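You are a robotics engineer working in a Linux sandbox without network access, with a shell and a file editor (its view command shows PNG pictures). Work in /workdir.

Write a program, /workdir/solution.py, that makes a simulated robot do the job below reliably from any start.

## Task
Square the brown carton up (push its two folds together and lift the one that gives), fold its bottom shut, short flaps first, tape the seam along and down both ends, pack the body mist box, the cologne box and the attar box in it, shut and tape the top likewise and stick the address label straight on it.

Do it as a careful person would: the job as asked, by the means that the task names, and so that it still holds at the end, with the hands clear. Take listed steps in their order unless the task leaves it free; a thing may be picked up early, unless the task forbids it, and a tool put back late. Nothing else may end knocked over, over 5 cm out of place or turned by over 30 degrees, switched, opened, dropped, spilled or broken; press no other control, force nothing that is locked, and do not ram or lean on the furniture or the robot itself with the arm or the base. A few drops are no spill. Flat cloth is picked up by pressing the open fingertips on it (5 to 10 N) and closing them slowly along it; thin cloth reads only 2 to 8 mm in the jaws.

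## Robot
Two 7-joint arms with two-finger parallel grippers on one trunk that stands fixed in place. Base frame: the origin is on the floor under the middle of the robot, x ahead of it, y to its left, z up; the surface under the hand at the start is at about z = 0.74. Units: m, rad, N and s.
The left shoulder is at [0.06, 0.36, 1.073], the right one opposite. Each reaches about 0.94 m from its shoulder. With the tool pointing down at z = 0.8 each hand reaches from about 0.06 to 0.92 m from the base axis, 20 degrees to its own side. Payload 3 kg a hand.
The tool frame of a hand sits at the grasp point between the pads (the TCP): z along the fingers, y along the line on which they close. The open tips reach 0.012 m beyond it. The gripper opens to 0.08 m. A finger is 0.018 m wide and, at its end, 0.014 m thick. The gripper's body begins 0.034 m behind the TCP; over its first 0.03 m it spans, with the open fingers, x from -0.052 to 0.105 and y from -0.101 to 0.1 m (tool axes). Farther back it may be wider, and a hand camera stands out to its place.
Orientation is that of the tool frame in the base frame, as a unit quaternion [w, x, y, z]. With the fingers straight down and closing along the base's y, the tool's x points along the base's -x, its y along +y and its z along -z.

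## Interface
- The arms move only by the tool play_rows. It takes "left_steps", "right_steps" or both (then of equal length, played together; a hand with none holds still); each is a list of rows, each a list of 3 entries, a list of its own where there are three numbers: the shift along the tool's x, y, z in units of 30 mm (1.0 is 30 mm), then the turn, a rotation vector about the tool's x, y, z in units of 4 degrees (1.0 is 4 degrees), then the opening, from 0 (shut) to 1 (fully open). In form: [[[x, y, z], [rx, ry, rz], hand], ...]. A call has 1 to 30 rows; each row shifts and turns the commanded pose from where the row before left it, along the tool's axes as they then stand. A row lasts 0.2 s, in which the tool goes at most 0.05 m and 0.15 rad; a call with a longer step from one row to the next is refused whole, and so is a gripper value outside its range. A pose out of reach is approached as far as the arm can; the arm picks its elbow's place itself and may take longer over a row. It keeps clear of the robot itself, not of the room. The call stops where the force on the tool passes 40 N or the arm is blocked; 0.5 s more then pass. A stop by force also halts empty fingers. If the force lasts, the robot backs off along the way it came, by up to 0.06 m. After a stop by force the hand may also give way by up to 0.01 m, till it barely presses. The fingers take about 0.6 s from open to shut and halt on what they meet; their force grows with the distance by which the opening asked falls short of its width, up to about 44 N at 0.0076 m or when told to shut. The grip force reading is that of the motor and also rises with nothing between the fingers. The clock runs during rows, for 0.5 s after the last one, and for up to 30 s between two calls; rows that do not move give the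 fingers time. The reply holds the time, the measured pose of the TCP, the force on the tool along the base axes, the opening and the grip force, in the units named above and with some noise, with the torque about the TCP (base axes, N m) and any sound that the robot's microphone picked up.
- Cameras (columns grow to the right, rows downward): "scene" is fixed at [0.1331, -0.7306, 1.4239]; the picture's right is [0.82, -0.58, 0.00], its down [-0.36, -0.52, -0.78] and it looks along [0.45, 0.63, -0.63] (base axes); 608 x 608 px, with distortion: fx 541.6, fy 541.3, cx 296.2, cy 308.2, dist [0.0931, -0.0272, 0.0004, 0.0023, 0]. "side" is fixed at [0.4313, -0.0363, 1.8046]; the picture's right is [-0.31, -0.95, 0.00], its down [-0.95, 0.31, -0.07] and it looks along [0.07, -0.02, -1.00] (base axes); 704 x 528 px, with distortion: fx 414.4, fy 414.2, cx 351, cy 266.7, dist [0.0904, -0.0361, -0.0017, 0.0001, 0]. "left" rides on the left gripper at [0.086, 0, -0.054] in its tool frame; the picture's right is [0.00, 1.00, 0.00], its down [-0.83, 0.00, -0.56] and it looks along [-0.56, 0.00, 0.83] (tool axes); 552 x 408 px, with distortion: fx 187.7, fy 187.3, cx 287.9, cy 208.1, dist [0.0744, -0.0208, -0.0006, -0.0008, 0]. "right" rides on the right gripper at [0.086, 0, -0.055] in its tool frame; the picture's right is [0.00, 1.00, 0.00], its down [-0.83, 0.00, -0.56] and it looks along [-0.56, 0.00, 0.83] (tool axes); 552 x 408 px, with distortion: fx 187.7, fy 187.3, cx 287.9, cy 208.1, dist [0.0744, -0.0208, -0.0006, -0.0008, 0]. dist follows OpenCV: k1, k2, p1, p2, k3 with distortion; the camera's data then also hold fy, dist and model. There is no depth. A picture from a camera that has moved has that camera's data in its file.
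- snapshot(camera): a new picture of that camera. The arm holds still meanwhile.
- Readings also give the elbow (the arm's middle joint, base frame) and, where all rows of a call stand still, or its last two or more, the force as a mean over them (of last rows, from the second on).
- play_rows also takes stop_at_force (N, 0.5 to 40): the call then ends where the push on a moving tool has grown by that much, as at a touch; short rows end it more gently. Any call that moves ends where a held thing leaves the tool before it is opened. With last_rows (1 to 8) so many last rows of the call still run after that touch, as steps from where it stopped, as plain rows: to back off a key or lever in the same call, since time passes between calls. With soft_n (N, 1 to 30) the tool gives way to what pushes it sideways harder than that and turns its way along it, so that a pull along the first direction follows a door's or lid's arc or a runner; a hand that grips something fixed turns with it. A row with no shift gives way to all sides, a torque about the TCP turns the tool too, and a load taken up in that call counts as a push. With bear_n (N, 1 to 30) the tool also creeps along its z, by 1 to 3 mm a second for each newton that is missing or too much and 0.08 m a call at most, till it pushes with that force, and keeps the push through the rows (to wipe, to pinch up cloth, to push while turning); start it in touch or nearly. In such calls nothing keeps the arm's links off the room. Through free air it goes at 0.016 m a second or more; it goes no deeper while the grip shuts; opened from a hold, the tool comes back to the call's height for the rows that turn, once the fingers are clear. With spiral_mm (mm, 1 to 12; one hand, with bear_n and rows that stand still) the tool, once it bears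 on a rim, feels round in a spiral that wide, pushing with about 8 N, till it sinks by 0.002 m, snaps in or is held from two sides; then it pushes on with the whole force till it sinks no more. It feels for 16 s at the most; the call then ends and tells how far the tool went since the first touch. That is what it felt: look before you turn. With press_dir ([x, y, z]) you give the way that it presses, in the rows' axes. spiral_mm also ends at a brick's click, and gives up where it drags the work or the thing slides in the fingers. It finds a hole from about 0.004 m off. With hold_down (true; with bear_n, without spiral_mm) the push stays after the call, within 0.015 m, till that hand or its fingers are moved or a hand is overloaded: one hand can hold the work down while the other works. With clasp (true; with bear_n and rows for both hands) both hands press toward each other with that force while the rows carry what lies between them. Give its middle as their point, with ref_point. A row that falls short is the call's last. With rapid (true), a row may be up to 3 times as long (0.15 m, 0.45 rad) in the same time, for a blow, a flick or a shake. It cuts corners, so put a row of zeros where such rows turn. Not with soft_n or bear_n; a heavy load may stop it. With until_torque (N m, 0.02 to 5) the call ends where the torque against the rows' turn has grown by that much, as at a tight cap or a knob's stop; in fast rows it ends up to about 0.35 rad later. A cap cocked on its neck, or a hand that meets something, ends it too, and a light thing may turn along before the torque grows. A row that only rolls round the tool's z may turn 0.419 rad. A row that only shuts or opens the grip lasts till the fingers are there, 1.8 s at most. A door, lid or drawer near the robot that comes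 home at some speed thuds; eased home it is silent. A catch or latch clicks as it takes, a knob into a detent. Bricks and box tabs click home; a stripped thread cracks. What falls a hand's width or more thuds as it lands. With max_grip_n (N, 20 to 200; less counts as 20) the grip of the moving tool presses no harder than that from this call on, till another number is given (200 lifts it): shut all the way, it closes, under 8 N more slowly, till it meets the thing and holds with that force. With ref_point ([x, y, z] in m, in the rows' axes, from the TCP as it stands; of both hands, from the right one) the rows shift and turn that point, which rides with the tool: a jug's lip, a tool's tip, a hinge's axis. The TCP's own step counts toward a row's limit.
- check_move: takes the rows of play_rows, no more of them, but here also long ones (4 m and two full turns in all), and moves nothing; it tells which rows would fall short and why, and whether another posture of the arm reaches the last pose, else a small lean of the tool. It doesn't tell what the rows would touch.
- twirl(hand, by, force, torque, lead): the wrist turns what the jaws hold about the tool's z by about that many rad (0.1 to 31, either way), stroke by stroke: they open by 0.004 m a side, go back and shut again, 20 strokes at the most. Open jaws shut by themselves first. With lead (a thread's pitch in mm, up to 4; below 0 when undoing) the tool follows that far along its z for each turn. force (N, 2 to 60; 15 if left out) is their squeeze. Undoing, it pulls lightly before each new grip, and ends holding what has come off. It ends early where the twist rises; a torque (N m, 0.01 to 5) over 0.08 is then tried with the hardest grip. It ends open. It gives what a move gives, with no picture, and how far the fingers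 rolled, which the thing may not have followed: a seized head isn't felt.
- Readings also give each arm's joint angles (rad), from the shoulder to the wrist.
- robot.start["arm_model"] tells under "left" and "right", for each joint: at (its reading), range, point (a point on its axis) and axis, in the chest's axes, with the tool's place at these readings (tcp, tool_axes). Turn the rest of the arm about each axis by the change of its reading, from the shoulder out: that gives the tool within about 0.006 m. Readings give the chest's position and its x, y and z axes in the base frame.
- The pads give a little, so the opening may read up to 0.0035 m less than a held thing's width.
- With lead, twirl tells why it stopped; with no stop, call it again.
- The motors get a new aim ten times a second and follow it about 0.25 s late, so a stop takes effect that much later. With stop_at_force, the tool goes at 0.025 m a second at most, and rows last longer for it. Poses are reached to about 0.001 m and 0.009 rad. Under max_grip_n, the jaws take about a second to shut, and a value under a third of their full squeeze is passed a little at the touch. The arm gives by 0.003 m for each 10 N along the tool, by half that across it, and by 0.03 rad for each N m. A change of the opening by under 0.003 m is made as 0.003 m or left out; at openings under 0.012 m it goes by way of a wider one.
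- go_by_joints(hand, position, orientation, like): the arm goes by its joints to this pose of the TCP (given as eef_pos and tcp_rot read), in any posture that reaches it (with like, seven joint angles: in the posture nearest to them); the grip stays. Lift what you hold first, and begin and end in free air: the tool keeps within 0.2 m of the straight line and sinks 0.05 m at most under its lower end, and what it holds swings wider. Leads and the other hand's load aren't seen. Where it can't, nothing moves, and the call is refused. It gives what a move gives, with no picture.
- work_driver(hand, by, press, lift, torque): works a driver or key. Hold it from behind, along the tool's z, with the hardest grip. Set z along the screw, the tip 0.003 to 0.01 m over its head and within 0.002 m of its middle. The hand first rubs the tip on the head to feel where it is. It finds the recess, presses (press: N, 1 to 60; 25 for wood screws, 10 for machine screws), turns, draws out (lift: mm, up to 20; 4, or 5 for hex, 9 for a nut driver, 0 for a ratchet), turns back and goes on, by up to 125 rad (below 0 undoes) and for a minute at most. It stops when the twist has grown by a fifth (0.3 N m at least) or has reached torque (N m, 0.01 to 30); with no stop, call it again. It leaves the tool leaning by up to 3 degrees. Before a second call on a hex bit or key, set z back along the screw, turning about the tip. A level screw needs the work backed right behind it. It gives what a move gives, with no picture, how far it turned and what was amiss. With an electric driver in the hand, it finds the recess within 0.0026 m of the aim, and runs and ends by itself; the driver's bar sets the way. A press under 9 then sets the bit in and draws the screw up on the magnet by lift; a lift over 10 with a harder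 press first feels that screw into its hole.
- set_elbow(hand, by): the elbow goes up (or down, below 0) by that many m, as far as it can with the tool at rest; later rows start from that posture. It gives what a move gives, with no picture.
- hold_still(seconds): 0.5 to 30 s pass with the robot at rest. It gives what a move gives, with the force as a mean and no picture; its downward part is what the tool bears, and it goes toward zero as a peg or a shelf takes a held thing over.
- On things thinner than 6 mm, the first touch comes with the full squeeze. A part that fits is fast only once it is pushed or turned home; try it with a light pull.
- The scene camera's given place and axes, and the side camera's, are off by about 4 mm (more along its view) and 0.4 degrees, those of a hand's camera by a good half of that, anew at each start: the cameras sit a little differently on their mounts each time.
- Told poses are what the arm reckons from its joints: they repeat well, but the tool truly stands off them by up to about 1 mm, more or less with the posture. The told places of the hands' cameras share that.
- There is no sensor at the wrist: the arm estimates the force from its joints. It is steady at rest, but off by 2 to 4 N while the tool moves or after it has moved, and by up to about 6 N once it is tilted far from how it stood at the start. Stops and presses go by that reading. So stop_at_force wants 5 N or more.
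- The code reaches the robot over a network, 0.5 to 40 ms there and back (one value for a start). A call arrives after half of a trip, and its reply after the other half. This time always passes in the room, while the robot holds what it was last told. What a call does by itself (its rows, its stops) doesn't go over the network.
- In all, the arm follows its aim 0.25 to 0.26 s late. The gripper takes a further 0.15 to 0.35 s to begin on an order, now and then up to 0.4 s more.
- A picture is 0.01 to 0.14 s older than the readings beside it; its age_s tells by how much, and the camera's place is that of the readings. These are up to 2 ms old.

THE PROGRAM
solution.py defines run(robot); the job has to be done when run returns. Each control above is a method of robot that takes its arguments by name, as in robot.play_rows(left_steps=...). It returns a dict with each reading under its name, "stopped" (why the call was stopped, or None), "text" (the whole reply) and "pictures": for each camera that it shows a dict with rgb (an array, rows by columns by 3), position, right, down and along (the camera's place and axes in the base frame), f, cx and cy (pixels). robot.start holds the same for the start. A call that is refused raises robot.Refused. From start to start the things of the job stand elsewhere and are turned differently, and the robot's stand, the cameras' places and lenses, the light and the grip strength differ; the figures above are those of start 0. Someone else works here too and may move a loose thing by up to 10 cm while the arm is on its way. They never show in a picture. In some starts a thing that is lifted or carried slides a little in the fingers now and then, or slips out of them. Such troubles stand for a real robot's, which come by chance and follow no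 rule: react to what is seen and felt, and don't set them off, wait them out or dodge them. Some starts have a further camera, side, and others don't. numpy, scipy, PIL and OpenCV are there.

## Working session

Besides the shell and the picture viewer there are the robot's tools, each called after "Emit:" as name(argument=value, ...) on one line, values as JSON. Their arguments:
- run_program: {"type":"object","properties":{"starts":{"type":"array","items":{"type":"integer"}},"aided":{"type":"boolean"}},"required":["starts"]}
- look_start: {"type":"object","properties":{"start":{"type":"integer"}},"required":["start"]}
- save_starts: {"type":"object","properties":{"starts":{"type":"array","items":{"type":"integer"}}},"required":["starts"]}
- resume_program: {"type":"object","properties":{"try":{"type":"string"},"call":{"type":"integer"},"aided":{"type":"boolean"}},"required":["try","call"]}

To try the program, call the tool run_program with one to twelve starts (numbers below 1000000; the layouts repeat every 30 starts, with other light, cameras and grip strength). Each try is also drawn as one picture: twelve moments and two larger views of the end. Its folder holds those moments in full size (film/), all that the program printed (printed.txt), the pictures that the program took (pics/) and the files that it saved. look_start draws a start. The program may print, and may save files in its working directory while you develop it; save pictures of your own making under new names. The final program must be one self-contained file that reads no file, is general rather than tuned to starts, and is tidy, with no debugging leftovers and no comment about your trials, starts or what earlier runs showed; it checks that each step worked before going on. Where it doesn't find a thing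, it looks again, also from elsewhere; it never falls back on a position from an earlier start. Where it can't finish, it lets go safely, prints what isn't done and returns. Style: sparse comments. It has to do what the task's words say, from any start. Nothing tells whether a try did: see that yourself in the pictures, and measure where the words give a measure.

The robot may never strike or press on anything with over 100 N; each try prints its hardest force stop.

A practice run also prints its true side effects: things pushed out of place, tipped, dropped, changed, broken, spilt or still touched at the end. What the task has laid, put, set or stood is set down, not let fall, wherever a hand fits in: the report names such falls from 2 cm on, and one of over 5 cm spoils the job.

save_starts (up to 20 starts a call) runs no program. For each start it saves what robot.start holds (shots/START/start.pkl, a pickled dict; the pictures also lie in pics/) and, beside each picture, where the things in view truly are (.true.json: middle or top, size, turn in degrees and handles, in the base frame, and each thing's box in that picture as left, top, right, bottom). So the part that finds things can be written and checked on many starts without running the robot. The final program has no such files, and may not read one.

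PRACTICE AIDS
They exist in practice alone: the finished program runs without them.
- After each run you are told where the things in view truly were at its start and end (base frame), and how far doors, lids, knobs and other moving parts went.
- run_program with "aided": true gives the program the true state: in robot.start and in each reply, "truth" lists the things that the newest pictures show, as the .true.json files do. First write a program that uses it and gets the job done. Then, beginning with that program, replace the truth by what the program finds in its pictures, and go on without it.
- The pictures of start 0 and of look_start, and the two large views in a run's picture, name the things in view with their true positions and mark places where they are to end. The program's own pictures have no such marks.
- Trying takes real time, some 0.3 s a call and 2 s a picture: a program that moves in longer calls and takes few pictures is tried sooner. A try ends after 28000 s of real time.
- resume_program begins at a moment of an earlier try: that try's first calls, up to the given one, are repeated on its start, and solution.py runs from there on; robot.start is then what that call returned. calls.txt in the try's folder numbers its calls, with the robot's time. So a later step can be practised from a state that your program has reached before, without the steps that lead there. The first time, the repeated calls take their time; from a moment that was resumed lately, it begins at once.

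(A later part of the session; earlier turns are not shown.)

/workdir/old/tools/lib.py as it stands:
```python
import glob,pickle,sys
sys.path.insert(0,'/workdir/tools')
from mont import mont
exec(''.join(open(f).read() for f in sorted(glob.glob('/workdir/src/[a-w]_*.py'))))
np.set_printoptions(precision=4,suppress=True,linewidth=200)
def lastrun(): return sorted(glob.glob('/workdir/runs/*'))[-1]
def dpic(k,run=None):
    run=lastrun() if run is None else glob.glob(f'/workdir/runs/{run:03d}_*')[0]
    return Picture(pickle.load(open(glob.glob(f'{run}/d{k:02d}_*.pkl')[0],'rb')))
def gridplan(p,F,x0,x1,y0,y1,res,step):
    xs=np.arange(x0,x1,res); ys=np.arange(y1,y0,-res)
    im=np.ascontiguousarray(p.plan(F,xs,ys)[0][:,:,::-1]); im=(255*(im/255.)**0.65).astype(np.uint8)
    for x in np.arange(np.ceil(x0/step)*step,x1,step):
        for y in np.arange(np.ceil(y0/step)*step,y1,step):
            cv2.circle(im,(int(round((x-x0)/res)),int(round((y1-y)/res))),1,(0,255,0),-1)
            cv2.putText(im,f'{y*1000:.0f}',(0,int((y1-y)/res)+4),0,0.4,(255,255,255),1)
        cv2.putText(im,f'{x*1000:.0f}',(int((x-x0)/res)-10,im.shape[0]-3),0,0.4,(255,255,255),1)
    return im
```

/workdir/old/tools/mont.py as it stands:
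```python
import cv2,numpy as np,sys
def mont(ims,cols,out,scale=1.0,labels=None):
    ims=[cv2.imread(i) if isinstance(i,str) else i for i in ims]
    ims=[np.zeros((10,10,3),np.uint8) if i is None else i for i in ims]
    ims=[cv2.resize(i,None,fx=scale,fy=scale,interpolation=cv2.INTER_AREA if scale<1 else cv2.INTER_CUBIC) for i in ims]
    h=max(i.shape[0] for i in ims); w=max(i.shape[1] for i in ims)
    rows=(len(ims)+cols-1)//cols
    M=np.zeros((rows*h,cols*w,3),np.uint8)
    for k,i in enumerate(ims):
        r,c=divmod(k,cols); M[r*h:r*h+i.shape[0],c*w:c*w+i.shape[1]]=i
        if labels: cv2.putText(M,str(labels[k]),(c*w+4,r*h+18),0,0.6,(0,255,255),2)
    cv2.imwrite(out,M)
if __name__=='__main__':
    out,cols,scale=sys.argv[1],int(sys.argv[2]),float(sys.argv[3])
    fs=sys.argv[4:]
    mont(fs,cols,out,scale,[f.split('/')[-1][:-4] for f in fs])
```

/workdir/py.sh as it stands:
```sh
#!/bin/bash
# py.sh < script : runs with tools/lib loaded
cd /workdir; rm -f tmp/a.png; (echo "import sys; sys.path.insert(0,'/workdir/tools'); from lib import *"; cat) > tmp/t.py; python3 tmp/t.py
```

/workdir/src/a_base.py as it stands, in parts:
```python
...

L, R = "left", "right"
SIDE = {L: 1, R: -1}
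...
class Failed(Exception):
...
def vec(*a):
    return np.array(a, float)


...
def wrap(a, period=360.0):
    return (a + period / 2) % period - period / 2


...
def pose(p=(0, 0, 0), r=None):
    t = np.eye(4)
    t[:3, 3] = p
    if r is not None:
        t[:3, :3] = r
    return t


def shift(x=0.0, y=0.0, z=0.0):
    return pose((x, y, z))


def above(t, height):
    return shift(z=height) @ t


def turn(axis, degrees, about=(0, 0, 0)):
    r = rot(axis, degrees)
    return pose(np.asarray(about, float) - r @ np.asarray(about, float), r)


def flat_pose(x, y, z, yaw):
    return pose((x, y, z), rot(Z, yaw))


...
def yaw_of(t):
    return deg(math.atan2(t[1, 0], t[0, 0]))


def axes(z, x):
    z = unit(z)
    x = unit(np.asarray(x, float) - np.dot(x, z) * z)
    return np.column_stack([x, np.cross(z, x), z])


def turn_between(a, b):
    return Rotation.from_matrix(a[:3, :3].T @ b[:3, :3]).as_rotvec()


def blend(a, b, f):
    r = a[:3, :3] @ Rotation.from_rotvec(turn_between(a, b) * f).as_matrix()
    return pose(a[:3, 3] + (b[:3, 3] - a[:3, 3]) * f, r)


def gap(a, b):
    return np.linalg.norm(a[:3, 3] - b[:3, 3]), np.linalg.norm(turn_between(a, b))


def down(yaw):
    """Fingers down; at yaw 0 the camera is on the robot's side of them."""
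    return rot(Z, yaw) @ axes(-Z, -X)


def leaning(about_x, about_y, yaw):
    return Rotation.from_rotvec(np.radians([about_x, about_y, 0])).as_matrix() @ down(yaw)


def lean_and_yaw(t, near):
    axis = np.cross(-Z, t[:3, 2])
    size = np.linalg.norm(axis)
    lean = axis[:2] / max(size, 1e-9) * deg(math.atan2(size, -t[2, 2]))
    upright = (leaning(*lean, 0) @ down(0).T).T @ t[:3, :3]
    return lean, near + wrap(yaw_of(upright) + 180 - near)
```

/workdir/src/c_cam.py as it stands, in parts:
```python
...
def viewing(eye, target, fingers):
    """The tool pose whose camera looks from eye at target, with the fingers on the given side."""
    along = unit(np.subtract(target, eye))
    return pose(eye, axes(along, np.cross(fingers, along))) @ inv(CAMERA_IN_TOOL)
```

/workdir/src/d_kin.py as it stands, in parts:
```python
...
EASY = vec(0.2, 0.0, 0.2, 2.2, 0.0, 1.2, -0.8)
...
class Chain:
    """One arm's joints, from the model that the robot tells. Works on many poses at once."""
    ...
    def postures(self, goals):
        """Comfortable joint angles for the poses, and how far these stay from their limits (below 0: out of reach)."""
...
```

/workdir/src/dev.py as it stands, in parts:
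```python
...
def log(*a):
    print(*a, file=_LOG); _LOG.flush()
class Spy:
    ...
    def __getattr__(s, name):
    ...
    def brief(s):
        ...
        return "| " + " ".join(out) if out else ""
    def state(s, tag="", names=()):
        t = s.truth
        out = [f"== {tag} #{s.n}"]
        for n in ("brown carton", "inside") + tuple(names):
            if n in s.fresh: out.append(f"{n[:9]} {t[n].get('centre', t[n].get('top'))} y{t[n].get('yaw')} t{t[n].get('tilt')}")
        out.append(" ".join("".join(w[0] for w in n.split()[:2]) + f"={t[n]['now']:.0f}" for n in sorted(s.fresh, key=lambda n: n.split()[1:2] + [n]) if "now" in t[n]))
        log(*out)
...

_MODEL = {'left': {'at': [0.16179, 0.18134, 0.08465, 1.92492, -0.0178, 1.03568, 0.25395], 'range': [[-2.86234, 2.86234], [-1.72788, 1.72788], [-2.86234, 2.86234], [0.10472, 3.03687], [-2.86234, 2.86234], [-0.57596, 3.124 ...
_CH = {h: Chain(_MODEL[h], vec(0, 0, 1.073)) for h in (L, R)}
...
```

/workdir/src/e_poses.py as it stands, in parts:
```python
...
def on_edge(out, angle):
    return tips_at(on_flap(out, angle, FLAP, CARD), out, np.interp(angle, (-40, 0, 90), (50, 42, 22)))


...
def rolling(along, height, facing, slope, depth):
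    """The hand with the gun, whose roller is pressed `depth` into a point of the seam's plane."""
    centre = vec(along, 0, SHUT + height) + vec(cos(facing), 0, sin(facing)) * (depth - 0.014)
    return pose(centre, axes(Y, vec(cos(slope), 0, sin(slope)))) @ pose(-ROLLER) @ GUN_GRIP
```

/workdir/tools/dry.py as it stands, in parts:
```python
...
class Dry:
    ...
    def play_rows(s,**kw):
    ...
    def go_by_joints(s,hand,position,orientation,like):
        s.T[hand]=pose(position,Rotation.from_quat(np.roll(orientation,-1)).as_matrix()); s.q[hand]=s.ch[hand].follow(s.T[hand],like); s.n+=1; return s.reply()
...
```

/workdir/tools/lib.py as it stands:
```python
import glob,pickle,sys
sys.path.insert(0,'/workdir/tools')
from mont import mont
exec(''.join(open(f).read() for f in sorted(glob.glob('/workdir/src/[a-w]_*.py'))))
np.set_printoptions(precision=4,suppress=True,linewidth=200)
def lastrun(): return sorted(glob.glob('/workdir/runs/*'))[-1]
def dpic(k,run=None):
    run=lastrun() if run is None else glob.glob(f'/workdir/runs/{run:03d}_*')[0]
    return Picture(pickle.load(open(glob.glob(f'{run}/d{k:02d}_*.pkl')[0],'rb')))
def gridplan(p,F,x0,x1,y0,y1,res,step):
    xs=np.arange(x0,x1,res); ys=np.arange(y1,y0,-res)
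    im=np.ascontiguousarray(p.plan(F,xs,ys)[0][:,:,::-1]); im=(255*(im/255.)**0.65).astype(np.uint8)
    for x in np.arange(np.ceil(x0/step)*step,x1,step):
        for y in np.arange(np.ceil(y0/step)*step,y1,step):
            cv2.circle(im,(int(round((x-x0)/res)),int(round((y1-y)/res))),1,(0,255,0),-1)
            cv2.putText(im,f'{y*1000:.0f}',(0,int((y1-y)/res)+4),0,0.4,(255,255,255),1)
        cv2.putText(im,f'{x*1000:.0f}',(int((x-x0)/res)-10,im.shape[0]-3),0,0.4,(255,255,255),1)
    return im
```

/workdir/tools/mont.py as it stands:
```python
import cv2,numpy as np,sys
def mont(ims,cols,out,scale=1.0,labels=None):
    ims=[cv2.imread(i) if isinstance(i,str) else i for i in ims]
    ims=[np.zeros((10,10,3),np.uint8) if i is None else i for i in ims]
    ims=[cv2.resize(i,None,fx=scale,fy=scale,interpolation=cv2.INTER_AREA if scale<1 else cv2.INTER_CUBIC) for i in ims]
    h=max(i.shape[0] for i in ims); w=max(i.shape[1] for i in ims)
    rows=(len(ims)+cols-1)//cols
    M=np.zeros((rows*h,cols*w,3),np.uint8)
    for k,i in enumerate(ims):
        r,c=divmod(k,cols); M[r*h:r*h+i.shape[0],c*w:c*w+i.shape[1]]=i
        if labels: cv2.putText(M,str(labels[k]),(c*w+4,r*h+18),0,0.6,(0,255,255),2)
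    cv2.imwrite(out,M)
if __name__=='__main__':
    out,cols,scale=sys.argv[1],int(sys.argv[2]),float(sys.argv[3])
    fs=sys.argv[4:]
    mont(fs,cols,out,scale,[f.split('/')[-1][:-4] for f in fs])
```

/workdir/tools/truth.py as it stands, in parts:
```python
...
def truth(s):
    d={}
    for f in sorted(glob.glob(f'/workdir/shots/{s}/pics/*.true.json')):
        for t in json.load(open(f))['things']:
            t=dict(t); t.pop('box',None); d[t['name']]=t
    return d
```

```bash
cd /workdir; ./py.sh <<'E'
import time,os
st=pickle.load(open('shots/12/start.pkl','rb')); ch={h:Chain(st['arm_model'][h],vec(*st['chest position'])) for h in (L,R)}
def table(h,G,xs=(.36,.40,.46,.52,.64),ys=(.05,0,-.06,-.12,-.2)):
  for x in xs:
    row=[]
    for y in ys:
        ps=np.arange(-240,-69,5)
        m=ch[h].postures([[flat_pose(x,y,z,p)@t for t in G for z in (UPRIGHT,UPENDED)] for p in ps])[1].reshape(len(ps),-1).min(1)
        ok=ps[m>0.12]; row.append(f'{ok.min()}..{ok.max()}/{len(ok)}' if len(ok) else f'{ps[m.argmax()]}({m.max():.2f})')
    print(x,*[f'{r:15}' for r in row])
for name,grip,g1,g2 in (('now',turn(Y,0),-65,-142),('narrow',turn(Y,0),-76,-136),('tilt12',turn(Y,12),-76,-136),('tilt-20',turn(Y,-20),-76,-136),('camhead25',turn(Z,180)@turn(Y,-25),-76,-136)):
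    GUN_GRIP = pose((-0.04, -0.0175, 0.029), down(0))@grip; print(name,GUN_GRIP[:3,2])
    G=[rolling(-.1035,-.05,0,g1,-.012),rolling(-.1035,0,0,g1,0),rolling(0,0,-90,-105,0),rolling(.1035,0,-180,g2,0),rolling(.1035,-.05,-180,g2,0)]
    table(R,G)
    if name in('now','camhead25'):
        for K in (flat_pose(.398,-.05,UPENDED,-127),flat_pose(.46,-.05,UPRIGHT,-135)):
            q,m=ch[R].postures([K@g for g in G[::2]]); print(np.column_stack([q,m]).round(2))
for n,t in (('short',ON_SHORT_FLAPS),('seam',ON_SEAM),('beside',BESIDE_SEAM),('edge',on_edge(-Y,0))): print(n); table(L,[t],(.36,.46,.64))
E
```

```text
now [ 0.  0. -1.]
0.36 -135..-125/3    -135..-110/6    -135..-70/14    -135..-70/14    -145..-70/16   
0.4 -140..-135/2    -140..-125/4    -140..-110/7    -145..-70/16    -150..-70/17   
0.46 -185..-155/2    -150..-145/2    -150..-140/3    -150..-130/5    -160..-70/19   
0.52 -190..-170/5    -190..-165/2    -160..-160/1    -160..-155/2    -165..-150/4   
0.64 -200..-195/2    -200..-195/2    -205..-190/4    -210..-190/5    -215..-190/6   
[[ 0.24  0.99  0.4   1.18  1.06  1.79  1.46  0.48]
 [ 0.1   0.18  0.18  2.14  1.08  2.01  0.47  0.9 ]
 [-0.04  0.05 -0.03  2.62  0.63  1.97 -0.63  0.42]]
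[[ 0.24  1.35  0.41  0.7   1.02  1.8   1.57  0.  ]
 [ 0.05  0.38  0.2   2.04  1.1   1.88  0.41  1.  ]
 [-0.06  0.28  0.01  2.54  0.76  1.8  -0.69  0.49]]
narrow [ 0.  0. -1.]
0.36 -135..-110/6    -135..-90/10    -135..-70/14    -140..-70/15    -145..-70/16   
0.4 -145..-125/5    -140..-115/6    -140..-70/15    -145..-70/16    -150..-70/17   
0.46 -185..-145/5    -155..-135/5    -150..-125/6    -155..-70/12    -160..-70/19   
0.52 -190..-160/7    -195..-155/7    -165..-150/4    -165..-145/5    -170..-135/8   
0.64 -200..-190/3    -205..-185/5    -205..-185/5    -210..-180/7    -215..-185/7   
tilt12 [-0.2079  0.     -0.9781]
0.36 -135..-110/6    -135..-90/10    -135..-70/14    -140..-70/15    -145..-70/16   
0.4 -145..-125/5    -140..-115/6    -140..-70/15    -145..-70/16    -150..-70/17   
0.46 -185..-145/5    -155..-135/5    -150..-125/6    -155..-70/12    -160..-70/19   
0.52 -190..-160/7    -195..-155/7    -165..-150/4    -165..-145/5    -170..-135/8   
0.64 -200..-190/3    -205..-185/5    -205..-185/5    -210..-180/7    -215..-185/7   
tilt-20 [ 0.342   0.     -0.9397]
0.36 -135..-110/6    -135..-90/10    -135..-70/14    -140..-70/15    -145..-70/16   
0.4 -145..-125/5    -140..-115/6    -140..-70/15    -145..-70/16    -150..-70/17   
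0.46 -185..-145/5    -155..-135/5    -150..-125/6    -155..-70/12    -160..-70/19   
0.52 -190..-160/7    -195..-155/7    -165..-150/4    -165..-145/5    -170..-135/8   
0.64 -200..-190/3    -205..-185/5    -205..-185/5    -210..-180/7    -215..-185/7   
camhead25 [-0.4226 -0.     -0.9063]
0.36 -135..-110/6    -135..-90/10    -135..-70/14    -140..-70/15    -145..-70/16   
0.4 -145..-125/5    -140..-115/6    -140..-70/15    -145..-70/16    -150..-70/17   
0.46 -185..-145/5    -155..-135/5    -150..-125/6    -155..-70/12    -160..-70/19   
0.52 -190..-160/7    -195..-155/7    -165..-150/4    -165..-145/5    -170..-135/8   
0.64 -200..-190/3    -205..-185/5    -205..-185/5    -210..-180/7    -215..-185/7   
[[ 0.21  0.85  0.38  1.36  1.08  1.8   1.22  0.66]
 [ 0.1   0.18  0.18  2.14  1.08  2.01  0.47  0.9 ]
 [-0.02  0.03 -0.02  2.6   0.67  1.99 -0.49  0.44]]
[[ 0.18  1.13  0.37  1.06  1.06  1.76  1.26  0.36]
 [ 0.05  0.38  0.2   2.04  1.1   1.88  0.41  1.  ]
 [-0.05  0.26  0.02  2.52  0.79  1.82 -0.55  0.52]]
short
0.36 -240..-70/35    -240..-70/35    -240..-70/35    -240..-70/35    -240..-70/35   
0.46 -240..-70/35    -240..-70/35    -240..-70/35    -240..-70/35    -240..-70/35   
0.64 -240..-70/35    -240..-70/35    -240..-70/35    -240..-70/35    -200..-70/27   
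seam
0.36 -240..-110/27   -240..-115/26   -240..-120/25   -240..-120/25   -240..-120/25  
0.46 -240..-100/29   -240..-100/29   -240..-105/28   -240..-105/28   -240..-105/28  
0.64 -240..-75/34    -240..-80/33    -240..-80/33    -240..-80/33    -240..-120/25  
beside
0.36 -240..-145/20   -240..-100/24   -240..-110/27   -240..-120/25   -240..-110/27  
0.46 -240..-110/27   -240..-120/25   -240..-105/28   -240..-95/30    -240..-90/31   
0.64 -240..-70/35    -240..-70/35    -230..-70/33    -220..-70/31    -205..-70/28   
edge
0.36 -240..-175/14   -240..-105/20   -240..-110/22   -240..-100/25   -240..-120/22  
0.46 -240..-95/23    -240..-100/25   -240..-110/23   -240..-120/23   -240..-115/26  
0.64 -230..-110/25   -230..-115/24   -225..-85/29    -220..-75/30    -210..-70/29   
```

```bash
cd /workdir; sed -i 's/from lib import \*/exec(open(\x27\/workdir\/tools\/lib.py\x27).read())/' py.sh; ./py.sh <<'E'
st=pickle.load(open('shots/12/start.pkl','rb')); ch={h:Chain(st['arm_model'][h],vec(*st['chest position'])) for h in (L,R)}
def table(h,G,xs=(.36,.40,.46,.52,.64),ys=(.05,0,-.06,-.12,-.2)):
  for x in xs:
    row=[]
    for y in ys:
        ps=np.arange(-240,-69,5)
        m=ch[h].postures([[flat_pose(x,y,z,p)@t for t in G for z in (UPRIGHT,UPENDED)] for p in ps])[1].reshape(len(ps),-1).min(1)
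        ok=ps[m>0.12]; row.append(f'{ok.min()}..{ok.max()}/{len(ok)}' if len(ok) else f'{ps[m.argmax()]}({m.max():.2f})')
    print(x,*[f'{r:15}' for r in row])
for name,grip,g1,g2 in (('tilt12',turn(Y,-12),-76,-136),('camhead25',turn(Z,180)@turn(Y,25),-76,-136)):
    GUN_GRIP = pose((-0.04, -0.0175, 0.029), down(0))@grip; print(name,GUN_GRIP[:3,2])
    G=[rolling(-.1035,-.05,0,g1,-.012),rolling(-.1035,0,0,g1,0),rolling(0,0,-90,-105,0),rolling(.1035,0,-180,g2,0),rolling(.1035,-.05,-180,g2,0)]
    table(R,G)
    for K in (flat_pose(.37,-.03,UPENDED,-145),):
            q,m=ch[R].postures([K@g for g in G[::2]]); print(np.column_stack([q,m]).round(2))
for z in (UPRIGHT,UPENDED):
  q,m=ch[L].postures([flat_pose(.36,0,z,-125)@t for t in (ON_SEAM,BESIDE_SEAM,on_edge(-Y,0),on_edge(-Y,88))]); print(np.column_stack([q,m]).round(2))
E
```

```text
tilt12 [ 0.2079  0.     -0.9781]
0.36 -130..-115/4    -130..-85/10    -130..-70/13    -135..-70/14    -140..-70/15   
0.4 -135..-125/3    -135..-115/5    -135..-70/14    -140..-70/15    -145..-70/16   
0.46 -180..-145/3    -145..-140/2    -145..-125/5    -150..-70/15    -155..-70/18   
0.52 -185..-160/6    -185..-155/3    -155..-150/2    -155..-145/3    -160..-135/6   
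0.64 -195..-190/2    -195..-190/2    -200..-185/4    -205..-185/5    -210..-185/6   
[[ 0.18  0.6   0.32  1.66  1.14  1.51  1.17  0.91]
 [ 0.21 -0.19  0.13  2.48  1.3   1.61  0.55  0.56]
 [ 0.15 -0.66 -0.12  3.04  1.12  1.63 -0.1  -0.81]]
camhead25 [ 0.4226  0.     -0.9063]
0.36 -125(0.03)      -130(0.01)      -130(-0.02)     -135(-0.04)     -140(-0.08)    
0.4 -135(0.06)      -135(0.04)      -135(0.01)      -140(-0.01)     -145(-0.04)    
0.46 -145(0.08)      -140(0.06)      -145(0.04)      -145(0.02)      -150(-0.01)    
0.52 -240(0.05)      -160(0.06)      -150(0.07)      -155(0.06)      -160(0.05)     
0.64 -225(-0.15)     -185(-0.09)     -185(-0.03)     -185(0.01)      -185(0.05)     
[[ 0.22  0.56  0.32  1.63  0.95  1.43 -1.88  0.93]
 [ 0.25 -0.3   0.15  2.51  1.21  1.42 -2.49  0.53]
 [-0.22 -1.73 -0.49  3.04  0.79  1.82 -2.32 -4.14]]
[[ 0.48  0.19  0.45  2.5  -0.77  0.46  1.79  0.29]
 [ 0.65  0.19  0.45  2.87  0.71 -0.48 -0.26  0.09]
 [ 0.64  0.    0.65  3.01  0.79 -0.58 -0.14 -0.61]
 [ 0.36  0.19  0.35  2.56 -1.43  0.1   1.49  0.48]]
[[ 0.49 -0.01  0.49  2.52 -0.45  0.56  1.53  0.51]
 [ 0.12 -0.25  0.8   2.96 -0.09 -0.14  0.42  0.08]
 [ 0.41 -0.56  0.66  3.04 -0.04 -0.17  0.54 -0.71]
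 [ 0.41 -0.08  0.42  2.72 -0.46  0.12  0.67  0.31]]
```

```bash
cd /workdir
cat > src/d2_arms.py <<'E'


# ---------------------------------------------------------------- arms

class Arms:
    """Turns poses in the base frame into rows and keeps track of what was commanded."""

    def __init__(self, robot):
        self.robot = robot
        self.last = robot.start
        self.chains = {h: Chain(robot.start["arm_model"][h], robot.start["chest position"]) for h in HANDS}
        self.aim = {h: self.measured(h) for h in HANDS}
        self.opening = {h: min(0.08, self.width(h)) for h in HANDS}
        self.jolted = set()
        self.heard = ""

    def measured(self, hand):
        w, x, y, z = self.last[hand + "_tcp_rot"]
        return pose(self.last[hand + "_eef_pos"], Rotation.from_quat([x, y, z, w]).as_matrix())

    def width(self, hand):
        return self.last[hand + "_grip_width"]

    def force(self, hand):
        return np.array(self.last[hand + "_wrist_force"])

    def joints(self, hand):
        return np.array(self.last[hand + "_joint angles"])

    def play(self, steps, **options):
        """steps: for each hand a list of (pose, opening), one for each row."""
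        count = len(next(iter(steps.values())))
        size = math.ceil(count / math.ceil(count / 30))
        self.heard = ""
        for first in range(0, count, size):
            rows = {}
            for hand, path in steps.items():
                at, rows[hand + "_steps"] = self.aim[hand], []
                for t, opening in path[first:first + size]:
                    move = at[:3, :3].T @ (t[:3, 3] - at[:3, 3]) / 0.03
                    spin = np.degrees(turn_between(at, t)) / 4
                    rows[hand + "_steps"].append([move.tolist(), spin.tolist(), min(1.0, float(opening) / 0.08)])
                    at = t
                self.aim[hand], self.opening[hand] = at, opening
            self.last = self.robot.play_rows(**rows, **options)
            self.heard += " ".join(line for line in self.last["text"].splitlines() if line.startswith("heard"))
            why = self.last["stopped"]
            if not why and any(d > 0.02 or a > 0.15 for d, a in (gap(self.aim[h], self.measured(h)) for h in steps)):
                why = "a pose was out of reach"
            if why:
                self.aim.update({h: self.measured(h) for h in steps})
                self.jolted.update(steps)
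                raise Failed(why)

    def move(self, left=None, right=None, speed=0.22, spin=0.7, grip=None, rest=0, **options):
        """Goes through one pose or a list of poses with either hand or both in step."""
        paths = {h: np.reshape(p, (-1, 4, 4)) for h, p in ((L, left), (R, right)) if p is not None}
        opening = {h: self.opening[h] if grip is None else grip for h in paths}
        at = {h: self.aim[h] for h in paths}
        steps = {h: [] for h in paths}
        for k in range(max(map(len, paths.values()))):
            to = {h: p[min(k, len(p) - 1)] for h, p in paths.items()}
            need = max(max(d / speed, a / spin) for d, a in (gap(at[h], to[h]) for h in paths))
            count = max(1, math.ceil(need / 0.2 - 1e-6))
            for h in paths:
                steps[h] += [(blend(at[h], to[h], (i + 1) / count), opening[h]) for i in range(count)]
            at = to
        for h in paths:
            steps[h] += steps[h][-1:] * rest
        self.play(steps, **options)

    def swing(self, hand, goal):
        """A straight way to the goal that turns the wrist the way round that keeps it within its range."""
        at, chain = self.aim[hand], self.chains[hand]
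        start = lean_and_yaw(at, 0)
        end = lean_and_yaw(goal, start[2])
        ways = [[pose(at[:3, 3] + (goal[:3, 3] - at[:3, 3]) * f, leaning(*(start + (e - start) * f)))
                 for f in np.linspace(0, 1, 9)] for e in (end, end - Z * math.copysign(360, end[2] - start[2]))]
        twists = np.unwrap(chain.postures(ways)[0][:, 6].reshape(2, -1))
        twists = twists[:, -1] - twists[:, 0] + self.joints(hand)[6]
        return ways[np.abs(twists - EASY[6]).argmin()]

    def travel(self, left=None, right=None, speed=0.22, spin=0.7, **options):
        """Goes through free air."""
        ways = {h: self.swing(h, goal) for h, goal in ((L, left), (R, right)) if goal is not None}
        need = max(max(d / speed, a / spin) for way in ways.values() for d, a in map(gap, way, way[1:]))
        stages = np.linspace(0, 8, math.ceil(8 * need / 0.2 + 1e-3) + 1)[1:] - 1e-9
        self.move(**{h: [blend(way[int(s)], way[int(s) + 1], s % 1) for s in stages] for h, way in ways.items()},
                  speed=speed * 1.02, spin=spin * 1.02, **options)
        for hand in self.jolted & set(ways):
            self.aim[hand] = self.measured(hand)
            self.jolted.remove(hand)

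    def grip(self, hands, opening, force=200):
        self.move(**{h: self.aim[h] for h in hands}, grip=opening, rest=5, max_grip_n=force)

    def press(self, starts, towards, force, give, reach=0.012, first=0.0):
        """From poses just clear of a thing, the hands go on until each pushes with that force. Returns how far.

        give is how far a hand yields for each newton; the first step is `first` longer.
        """
        self.move(**starts, speed=0.05, rest=2)
        idle = {h: self.force(h) for h in starts}
        depth = {h: first + 0.6 * force * give for h in starts}
        for _ in range(10):
            self.move(**{h: pose(towards[h] * depth[h]) @ starts[h] for h in starts}, speed=0.015, rest=2)
            missing = {h: force - (idle[h] - self.force(h)) @ towards[h] for h in starts}
            if all(-0.5 * force < m < 0.2 * force for m in missing.values()):
                break
            depth = {h: depth[h] + 0.8 * missing[h] * give for h in starts}
            if max(depth.values()) > first + force * give + reach:
                raise Failed("a hand met nothing where it was to press")
        return depth

    def unwind(self, hand):
        """Brings a twisted arm back to its comfortable posture."""
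        t = self.aim[hand]
        easy = self.chains[hand].postures(t)[0][0]
        if np.abs(easy - self.joints(hand)).max() > 0.6:
            x, y, z, w = Rotation.from_matrix(t[:3, :3]).as_quat()
            try:
                self.last = self.robot.go_by_joints(hand=hand, position=t[:3, 3].tolist(), orientation=[w, x, y, z],
                                                    like=easy.tolist())
            except self.robot.Refused:
                self.last = self.robot.set_elbow(hand=hand, by=0.3)
            if self.last["stopped"] or gap(t, self.measured(hand))[0] > 0.004:
                self.aim[hand] = self.measured(hand)
E
git mv src/b_arms.py old/b_arms.py 2>/dev/null || rm src/b_arms.py; mv src/d_kin.py src/b_kin.py; mv src/c_cam.py src/d_cam.py; mv src/d2_arms.py src/c_arms.py
python3 - <<'E'
s=open('/workdir/src/a_base.py').read()
s=s.replace('L, R = "left", "right"','L, R = HANDS = "left", "right"').replace("return lean, near + wrap(yaw_of(upright) + 180 - near)","return np.append(lean, near + wrap(yaw_of(upright) + 180 - near))")
open('/workdir/src/a_base.py','w').write(s)
s=open('/workdir/src/dev.py').read()
i=s.index("    def state(s"); j=s.index("_MODEL =");k=s.index("_CH = ")
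s=s[:i]+'''    tag = ""
    def snapshot(s, camera):
        r = s.__getattr__("snapshot")(camera=camera); p = dict(r["pictures"][camera]); s.k += 1
        name = f"d{s.k:03d}_{s.tag}_{camera}"
        cv2.imwrite(name + ".png", p.pop("rgb")[:, :, ::-1]); p["truth"] = dict(s.truth); p["fresh"] = set(s.fresh); p["call"] = s.n
        _pickle.dump(p, open(name + ".pkl", "wb")); log("pic", s.k, s.tag, camera, s.brief())
        return r

'''+s[j:k]
open('/workdir/src/dev.py','w').write(s)
E
cat > mk.sh <<'E'
#!/bin/bash
cd /workdir; cat src/[a-w]_*.py src/dev.py src/$1.py > solution.py; python3 -m py_compile solution.py
E
cat > src/x1.py <<'E'
def run(robot):
    robot=Spy(robot); a=Arms(robot)
    def pics(tag,*hs):
        robot.tag=tag
        for h in hs: robot.snapshot(camera=h)
    def T(n): t=robot.truth[n]; return flat_pose(*t['centre'],t['yaw'])
    for x in (0.42,0.6):
        a.travel(*[viewing((x,y,1.2),(x+0.12,y*0.9,TABLE),X) for y in (0.2,-0.36)]); pics('survey',L,R)
    C=T('brown carton')@shift(0.07)
    a.travel(*[viewing(C[:3,3]+(-0.04,y,0.36),C[:3,3]+(0.03,0.2*y,0),X) for y in (0.16,-0.16)]); pics('flat',L,R)
    G=T('red tape gun'); G[2,3]=TABLE
    for i,n in enumerate(('body mist box','cologne box','attar box')):
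        B=T(n); yaw=wrap(yaw_of(B)+90+50,180)-50
        a.travel(pose(B[:3,3]+Z*0.14,down(yaw))@shift(0.035),above(G@GUN_GRIP,0.16)); pics('box',L)
        if i==0: pics('gun',R)
    a.move(above(a.aim[L],0.15),above(a.aim[R],0.12))
    a.travel(pose((0.45,0.3,1.1),down(-40)),T('address label')@pose((0.02,-0.03,0.13),axes(-Z,-Y))); pics('label',R)
E
./mk.sh x1
```

```text
(no output)
```

Emit:
run_program(starts=[4,9,26,17], aided=true)

```text
start 4: the program ran to its end; ended at 20 s after 19 calls; force stops 0; side effects: none; picture: runs/034_start4/film.png
truly, at the start (base frame, m): brown carton middle [0.492, -0.206, 0.742], turned -82.0 degrees; body mist box middle [0.388, 0.175, 0.758], turned -53.0 degrees; brown carton inside top [0.448, -0.212, 0.813], turned -82.0 degrees; cologne box middle [0.43, 0.029, 0.758], turned 114.0 degrees; attar box middle [0.596, 0.15, 0.758], turned -88.0 degrees; address label middle [0.607, 0.028, 0.815], turned -112.0 degrees; brown carton back top flap middle [0.596, -0.333, 0.751], turned to 0.0 degrees (shut 90.0, open 0.0); brown carton back wall middle [0.511, -0.345, 0.751], turned to 178.0 degrees (shut 90.0, open 0.0); brown carton right top flap middle [0.597, -0.363, 0.744], turned to -0.0 degrees (shut 90.0, open 0.0); brown carton right wall middle [0.515, -0.375, 0.744], turned to 2.0 degrees (shut 90.0, open 0.0); brown carton back bottom flap middle [0.425, -0.356, 0.751], turned to 0.0 degrees (shut 90.0, open 0.0); brown carton front top flap middle [0.578, -0.194, 0.742], turned to 0.0 degrees (shut 90.0, open 0.0); brown carton right bottom flap middle [0.433, -0.386, 0.744], turned to -0.0 degrees (shut 90.0, open 0.0); brown carton left top flap middle [0.57, -0.165, 0.748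], turned to 0.0 degrees (shut 90.0, open 0.0); brown carton left wall middle [0.488, -0.176, 0.748], turned to 2.0 degrees (shut 90.0, open 0.0); label feeder middle [0.647, 0.012, 0.777], turned -112.0 degrees
truly, at the end (base frame, m): brown carton middle [0.492, -0.206, 0.742], turned -82.0 degrees; body mist box middle [0.388, 0.175, 0.758], turned -53.0 degrees; brown carton inside top [0.448, -0.212, 0.813], turned -82.0 degrees; cologne box middle [0.43, 0.029, 0.758], turned 114.0 degrees; attar box middle [0.596, 0.15, 0.758], turned -88.0 degrees; address label middle [0.607, 0.028, 0.815], turned -112.0 degrees; label feeder middle [0.647, 0.012, 0.777], turned -112.0 degrees; brown carton left top flap middle [0.57, -0.165, 0.748], turned to 0.0 degrees (shut 90.0, open 0.0); brown carton left wall middle [0.488, -0.176, 0.748], turned to 2.0 degrees (shut 90.0, open 0.0); brown carton front top flap middle [0.578, -0.194, 0.742], turned to 0.0 degrees (shut 90.0, open 0.0); brown carton left bottom flap middle [0.406, -0.187, 0.748], turned to 0.0 degrees (shut 90.0, open 0.0); brown carton front bottom flap middle [0.407, -0.218, 0.742], turned to 0.0 degrees (shut 90.0, open 0.0); brown carton back top flap middle [0.596, -0.333, 0.751], turned to 0.0 degrees (shut 90.0, open 0.0); brown carton back wall middle [0.511, -0.345, 0.751], turned to 178.0 degrees (shut 90.0, open 0.0); brown carton right top flap middle [0.597, -0.363, 0.744], turned to -0.0 degrees (shut 90.0, open 0.0); brown carton right wall middle [0.515, -0.375, 0.744], turned to 2.0 degrees (shut 90.0, open 0.0)
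truly, parts that move: brown carton back top flap turns from 90 (shut) to 0 (open) degrees: 0 at the start, 0 to 0 on the way, 0 at the end; brown carton back wall turns from 90 (shut) to 0 (open) degrees: 178 at the start, 178 to 178 on the way, 178 at the end; brown carton right top flap turns from 90 (shut) to 0 (open) degrees: -0 at the start, -0 to -0 on the way, -0 at the end; brown carton right wall turns from 90 (shut) to 0 (open) degrees: 2 at the start, 2 to 2 on the way, 2 at the end; brown carton back bottom flap turns from 90 (shut) to 0 (open) degrees: 0 at the start, 0 to 0 on the way, 0 at the end; brown carton front top flap turns from 90 (shut) to 0 (open) degrees: 0 at the start, 0 to 0 on the way, 0 at the end; brown carton right bottom flap turns from 90 (shut) to 0 (open) degrees: -0 at the start, -0 to -0 on the way, -0 at the end; brown carton left top flap turns from 90 (shut) to 0 (open) degrees: 0 at the start, 0 to 0 on the way, 0 at the end

start 9: the program ran to its end; ended at 17 s after 19 calls; force stops 0; side effects: none; picture: runs/034_start9/film.png
truly, at the start (base frame, m): body mist box middle [0.529, 0.014, 0.758], turned 166.0 degrees; brown carton inside top [0.592, -0.165, 0.813], turned -148.0 degrees; cologne box middle [0.734, 0.094, 0.758], turned -5.0 degrees; attar box middle [0.529, 0.216, 0.758], turned 161.0 degrees; address label middle [0.788, -0.076, 0.815], turned -78.0 degrees; brown carton back wall middle [0.498, -0.278, 0.751], turned to 178.0 degrees (shut 90.0, open 0.0); brown carton back bottom flap middle [0.452, -0.205, 0.751], turned to 0.0 degrees (shut 90.0, open 0.0); brown carton right wall middle [0.473, -0.294, 0.744], turned to 2.0 degrees (shut 90.0, open 0.0); brown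 carton right bottom flap middle [0.429, -0.225, 0.744], turned to -0.0 degrees (shut 90.0, open 0.0); brown carton back top flap middle [0.545, -0.351, 0.751], turned to 0.0 degrees (shut 90.0, open 0.0); brown carton front bottom flap middle [0.57, -0.13, 0.742], turned to 0.0 degrees (shut 90.0, open 0.0); brown carton left wall middle [0.642, -0.187, 0.748], turned to 2.0 degrees (shut 90.0, open 0.0); brown carton left bottom flap middle [0.598, -0.117, 0.748], turned to 0.0 degrees (shut 90.0, open 0.0); brown carton right top flap middle [0.517, -0.364, 0.744], turned to -0.0 degrees (shut 90.0, open 0.0); brown carton front top flap middle [0.663, -0.276, 0.742], turned to 0.0 degrees (shut 90.0, open 0.0); brown carton left top flap middle [0.686, -0.256, 0.748], turned to 0.0 degrees (shut 90.0, open 0.0)
truly, at the end (base frame, m): brown carton middle [0.616, -0.203, 0.742], turned -148.0 degrees; body mist box middle [0.529, 0.014, 0.758], turned 166.0 degrees; brown carton inside top [0.592, -0.165, 0.813], turned -148.0 degrees; cologne box middle [0.734, 0.094, 0.758], turned -5.0 degrees; attar box middle [0.529, 0.216, 0.758], turned 161.0 degrees; address label middle [0.788, -0.076, 0.815], turned -78.0 degrees; label feeder middle [0.83, -0.067, 0.777], turned -78.0 degrees; brown carton left wall middle [0.642, -0.187, 0.748], turned to 2.0 degrees (shut 90.0, open 0.0); brown carton left bottom flap middle [0.598, -0.117, 0.748], turned to 0.0 degrees (shut 90.0, open 0.0); brown carton left top flap middle [0.686, -0.256, 0.748], turned to 0.0 degrees (shut 90.0, open 0.0); brown carton front bottom flap middle [0.57, -0.13, 0.742], turned to 0.0 degrees (shut 90.0, open 0.0); brown carton front top flap middle [0.663, -0.276, 0.742], turned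 to 0.0 degrees (shut 90.0, open 0.0); brown carton back wall middle [0.498, -0.278, 0.751], turned to 178.0 degrees (shut 90.0, open 0.0); brown carton back bottom flap middle [0.452, -0.205, 0.751], turned to 0.0 degrees (shut 90.0, open 0.0); brown carton back top flap middle [0.545, -0.351, 0.751], turned to 0.0 degrees (shut 90.0, open 0.0); carton leaflet middle [1.009, -0.392, 0.873], turned -94.0 degrees
truly, parts that move: brown carton back wall turns from 90 (shut) to 0 (open) degrees: 178 at the start, 178 to 178 on the way, 178 at the end; brown carton back bottom flap turns from 90 (shut) to 0 (open) degrees: 0 at the start, 0 to 0 on the way, 0 at the end; brown carton right wall turns from 90 (shut) to 0 (open) degrees: 2 at the start, 2 to 2 on the way, 2 at the end; brown carton right bottom flap turns from 90 (shut) to 0 (open) degrees: -0 at the start, -0 to -0 on the way, -0 at the end; brown carton back top flap turns from 90 (shut) to 0 (open) degrees: 0 at the start, 0 to 0 on the way, 0 at the end; brown carton front bottom flap turns from 90 (shut) to 0 (open) degrees: 0 at the start, 0 to 0 on the way, 0 at the end; brown carton left wall turns from 90 (shut) to 0 (open) degrees: 2 at the start, 2 to 2 on the way, 2 at the end; brown carton left bottom flap turns from 90 (shut) to 0 (open) degrees: 0 at the start, 0 to 0 on the way, 0 at the end

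start 26: the program crashed; ended at 7 s after 7 calls; force stops 0; side effects: none; picture: runs/034_start26/film.png
truly, at the start (base frame, m): brown carton middle [0.655, -0.212, 0.742], turned -102.0 degrees; body mist box middle [0.61, 0.053, 0.758], turned -56.0 degrees; brown carton inside top [0.612, -0.203, 0.813], turned -102.0 degrees; cologne box middle [0.767, 0.071, 0.758], turned -84.0 degrees; attar box middle [0.665, 0.176, 0.758], turned -170.0 degrees; address label middle [0.857, -0.074, 0.815], turned -80.0 degrees; brown carton left bottom flap middle [0.581, -0.165, 0.748], turned to 0.0 degrees (shut 90.0, open 0.0); brown carton front bottom flap middle [0.571, -0.194, 0.742], turned to 0.0 degrees (shut 90.0, open 0.0); brown carton back bottom flap middle [0.542, -0.331, 0.751], turned to 0.0 degrees (shut 90.0, open 0.0); brown carton right bottom flap middle [0.54, -0.361, 0.744], turned to -0.0 degrees (shut 90.0, open 0.0); brown carton left wall middle [0.661, -0.182, 0.748], turned to 2.0 degrees (shut 90.0, open 0.0); brown carton back wall middle [0.627, -0.349, 0.751], turned to 178.0 degrees (shut 90.0, open 0.0); brown carton right wall middle [0.62, -0.378, 0.744], turned to 2.0 degrees (shut 90.0, open 0.0); brown carton left top flap middle [0.742, -0.199, 0.748], turned to 0.0 degrees (shut 90.0, open 0.0); brown carton front top flap middle [0.74, -0.23, 0.742], turned to 0.0 degrees (shut 90.0, open 0.0); brown carton back top flap middle [0.711, -0.367, 0.751], turned to 0.0 degrees (shut 90.0, open 0.0)
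truly, at the end (base frame, m): brown carton middle [0.655, -0.212, 0.742], turned -102.0 degrees; body mist box middle [0.61, 0.053, 0.758], turned -56.0 degrees; brown carton inside top [0.612, -0.203, 0.813], turned -102.0 degrees; cologne box middle [0.767, 0.071, 0.758], turned -84.0 degrees; attar box middle [0.665, 0.176, 0.758], turned -170.0 degrees; address label middle [0.857, -0.074, 0.815], turned -80.0 degrees; brown carton back wall middle [0.627, -0.349, 0.751], turned to 178.0 degrees (shut 90.0, open 0.0); brown carton back top flap middle [0.711, -0.367, 0.751], turned to 0.0 degrees (shut 90.0, open 0.0); brown carton right top flap middle [0.701, -0.395, 0.744], turned to -0.0 degrees (shut 90.0, open 0.0); brown carton right wall middle [0.62, -0.378, 0.744], turned to 2.0 degrees (shut 90.0, open 0.0); brown carton left wall middle [0.661, -0.182, 0.748], turned to 2.0 degrees (shut 90.0, open 0.0); brown carton left bottom flap middle [0.581, -0.165, 0.748], turned to 0.0 degrees (shut 90.0, open 0.0); brown carton back bottom flap middle [0.542, -0.331, 0.751], turned to 0.0 degrees (shut 90.0, open 0.0); brown carton right bottom flap middle [0.54, -0.361, 0.744], turned to -0.0 degrees (shut 90.0, open 0.0); brown carton left top flap middle [0.742, -0.199, 0.748], turned to 0.0 degrees (shut 90.0, open 0.0); brown carton front bottom flap middle [0.571, -0.194, 0.742], turned to 0.0 degrees (shut 90.0, open 0.0)
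truly, parts that move: brown carton left bottom flap turns from 90 (shut) to 0 (open) degrees: 0 at the start, 0 to 0 on the way, 0 at the end; brown carton front bottom flap turns from 90 (shut) to 0 (open) degrees: 0 at the start, 0 to 0 on the way, 0 at the end; brown carton back bottom flap turns from 90 (shut) to 0 (open) degrees: 0 at the start, 0 to 0 on the way, 0 at the end; brown carton right bottom flap turns from 90 (shut) to 0 (open) degrees: -0 at the start, -0 to -0 on the way, -0 at the end; brown carton left wall turns from 90 (shut) to 0 (open) degrees: 2 at the start, 2 to 2 on the way, 2 at the end; brown carton back wall turns from 90 (shut) to 0 (open) degrees: 178 at the start, 178 to 178 on the way, 178 at the end; brown carton right wall turns from 90 (shut) to 0 (open) degrees: 2 at the start, 2 to 2 on the way, 2 at the end; brown carton left top flap turns from 90 (shut) to 0 (open) degrees: 0 at the start, 0 to 0 on the way, 0 at the end
Traceback (most recent call last):
  File "solution.py", line 512, in run
    a.travel(*[viewing(C[:3,3]+(-0.04,y,0.36),C[:3,3]+(0.03,0.2*y,0),X) for y in (0.16,-0.16)]); pics('flat',L,R)
    ~~~~~~~~^^^^^^^^^^^^^^^^^^^^^^^^^^^^^^^^^^^^^^^^^^^^^^^^^^^^^^^^^^^^^^^^^^^^^^^^^^^^^^^^^^^
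  File "solution.py", line 285, in travel
    self.move(**{h: [blend(way[int(s)], way[int(s) + 1], s % 1) for s in stages] for h, way in ways.items()},
    ~~~~~~~~~^^^^^^^^^^^^^^^^^^^^^^^^^^^^^^^^^^^^^^^^^^^^^^^^^^^^^^^^^^^^^^^^^^^^^^^^^^^^^^^^^^^^^^^^^^^^^^^^
  File "solution.py", line 267, in move
    self.play(steps, **options)
    ~~~~~~~~~^^^^^^^^^^^^^^^^^^
  File "solution.py", line 250, in play
    raise Failed(why)
<run_path>.Failed: a pose was out of reach

start 17: the program ran to its end; ended at 18 s after 19 calls; force stops 0; side effects: none; picture: runs/034_start17/film.png
truly, at the start (base frame, m): body mist box middle [0.503, 0.029, 0.758], turned 53.0 degrees; brown carton inside top [0.391, -0.244, 0.813], turned -77.0 degrees; cologne box middle [0.395, 0.034, 0.758], turned -13.0 degrees; attar box middle [0.433, 0.236, 0.758], turned 57.0 degrees; address label middle [0.575, -0.129, 0.815], turned -72.0 degrees; brown carton back wall middle [0.467, -0.37, 0.751], turned to 178.0 degrees (shut 90.0, open 0.0); brown carton back bottom flap middle [0.383, -0.39, 0.751], turned to 0.0 degrees (shut 90.0, open 0.0); brown carton right bottom flap middle [0.394, -0.419, 0.744], turned to -0.0 degrees (shut 90.0, open 0.0); brown carton back top flap middle [0.551, -0.35, 0.751], turned to 0.0 degrees (shut 90.0, open 0.0); brown carton left wall middle [0.428, -0.205, 0.748], turned to 2.0 degrees (shut 90.0, open 0.0); brown carton front bottom flap middle [0.351, -0.254, 0.742], turned to 0.0 degrees (shut 90.0, open 0.0); brown carton left bottom flap middle [0.348, -0.224, 0.748], turned to 0.0 degrees (shut 90.0, open 0.0); label feeder middle [0.616, -0.116, 0.777], turned -72.0 degrees; brown carton right top flap middle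 [0.554, -0.38, 0.744], turned to -0.0 degrees (shut 90.0, open 0.0); brown carton front top flap middle [0.519, -0.214, 0.742], turned to 0.0 degrees (shut 90.0, open 0.0); brown carton left top flap middle [0.508, -0.186, 0.748], turned to 0.0 degrees (shut 90.0, open 0.0)
truly, at the end (base frame, m): brown carton middle [0.435, -0.234, 0.742], turned -77.0 degrees; body mist box middle [0.503, 0.029, 0.758], turned 53.0 degrees; brown carton inside top [0.391, -0.244, 0.813], turned -77.0 degrees; cologne box middle [0.395, 0.034, 0.758], turned -13.0 degrees; attar box middle [0.433, 0.236, 0.758], turned 57.0 degrees; address label middle [0.575, -0.129, 0.815], turned -72.0 degrees; label feeder middle [0.616, -0.116, 0.777], turned -72.0 degrees; brown carton left top flap middle [0.508, -0.186, 0.748], turned to 0.0 degrees (shut 90.0, open 0.0); brown carton front top flap middle [0.519, -0.214, 0.742], turned to 0.0 degrees (shut 90.0, open 0.0); brown carton left wall middle [0.428, -0.205, 0.748], turned to 2.0 degrees (shut 90.0, open 0.0); brown carton back top flap middle [0.551, -0.35, 0.751], turned to 0.0 degrees (shut 90.0, open 0.0); brown carton left bottom flap middle [0.348, -0.224, 0.748], turned to 0.0 degrees (shut 90.0, open 0.0); brown carton right top flap middle [0.554, -0.38, 0.744], turned to -0.0 degrees (shut 90.0, open 0.0); brown carton back wall middle [0.467, -0.37, 0.751], turned to 178.0 degrees (shut 90.0, open 0.0); brown carton front bottom flap middle [0.351, -0.254, 0.742], turned to 0.0 degrees (shut 90.0, open 0.0); carton leaflet middle [0.881, -0.209, 0.873], turned -87.0 degrees
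truly, parts that move: brown carton back wall turns from 90 (shut) to 0 (open) degrees: 178 at the start, 178 to 178 on the way, 178 at the end; brown carton back bottom flap turns from 90 (shut) to 0 (open) degrees: 0 at the start, 0 to 0 on the way, 0 at the end; brown carton right bottom flap turns from 90 (shut) to 0 (open) degrees: -0 at the start, -0 to -0 on the way, -0 at the end; brown carton back top flap turns from 90 (shut) to 0 (open) degrees: 0 at the start, 0 to 0 on the way, 0 at the end; brown carton left wall turns from 90 (shut) to 0 (open) degrees: 2 at the start, 2 to 2 on the way, 2 at the end; brown carton front bottom flap turns from 90 (shut) to 0 (open) degrees: 0 at the start, 0 to 0 on the way, 0 at the end; brown carton left bottom flap turns from 90 (shut) to 0 (open) degrees: 0 at the start, 0 to 0 on the way, 0 at the end; brown carton right top flap turns from 90 (shut) to 0 (open) degrees: -0 at the start, -0 to -0 on the way, -0 at the end
```

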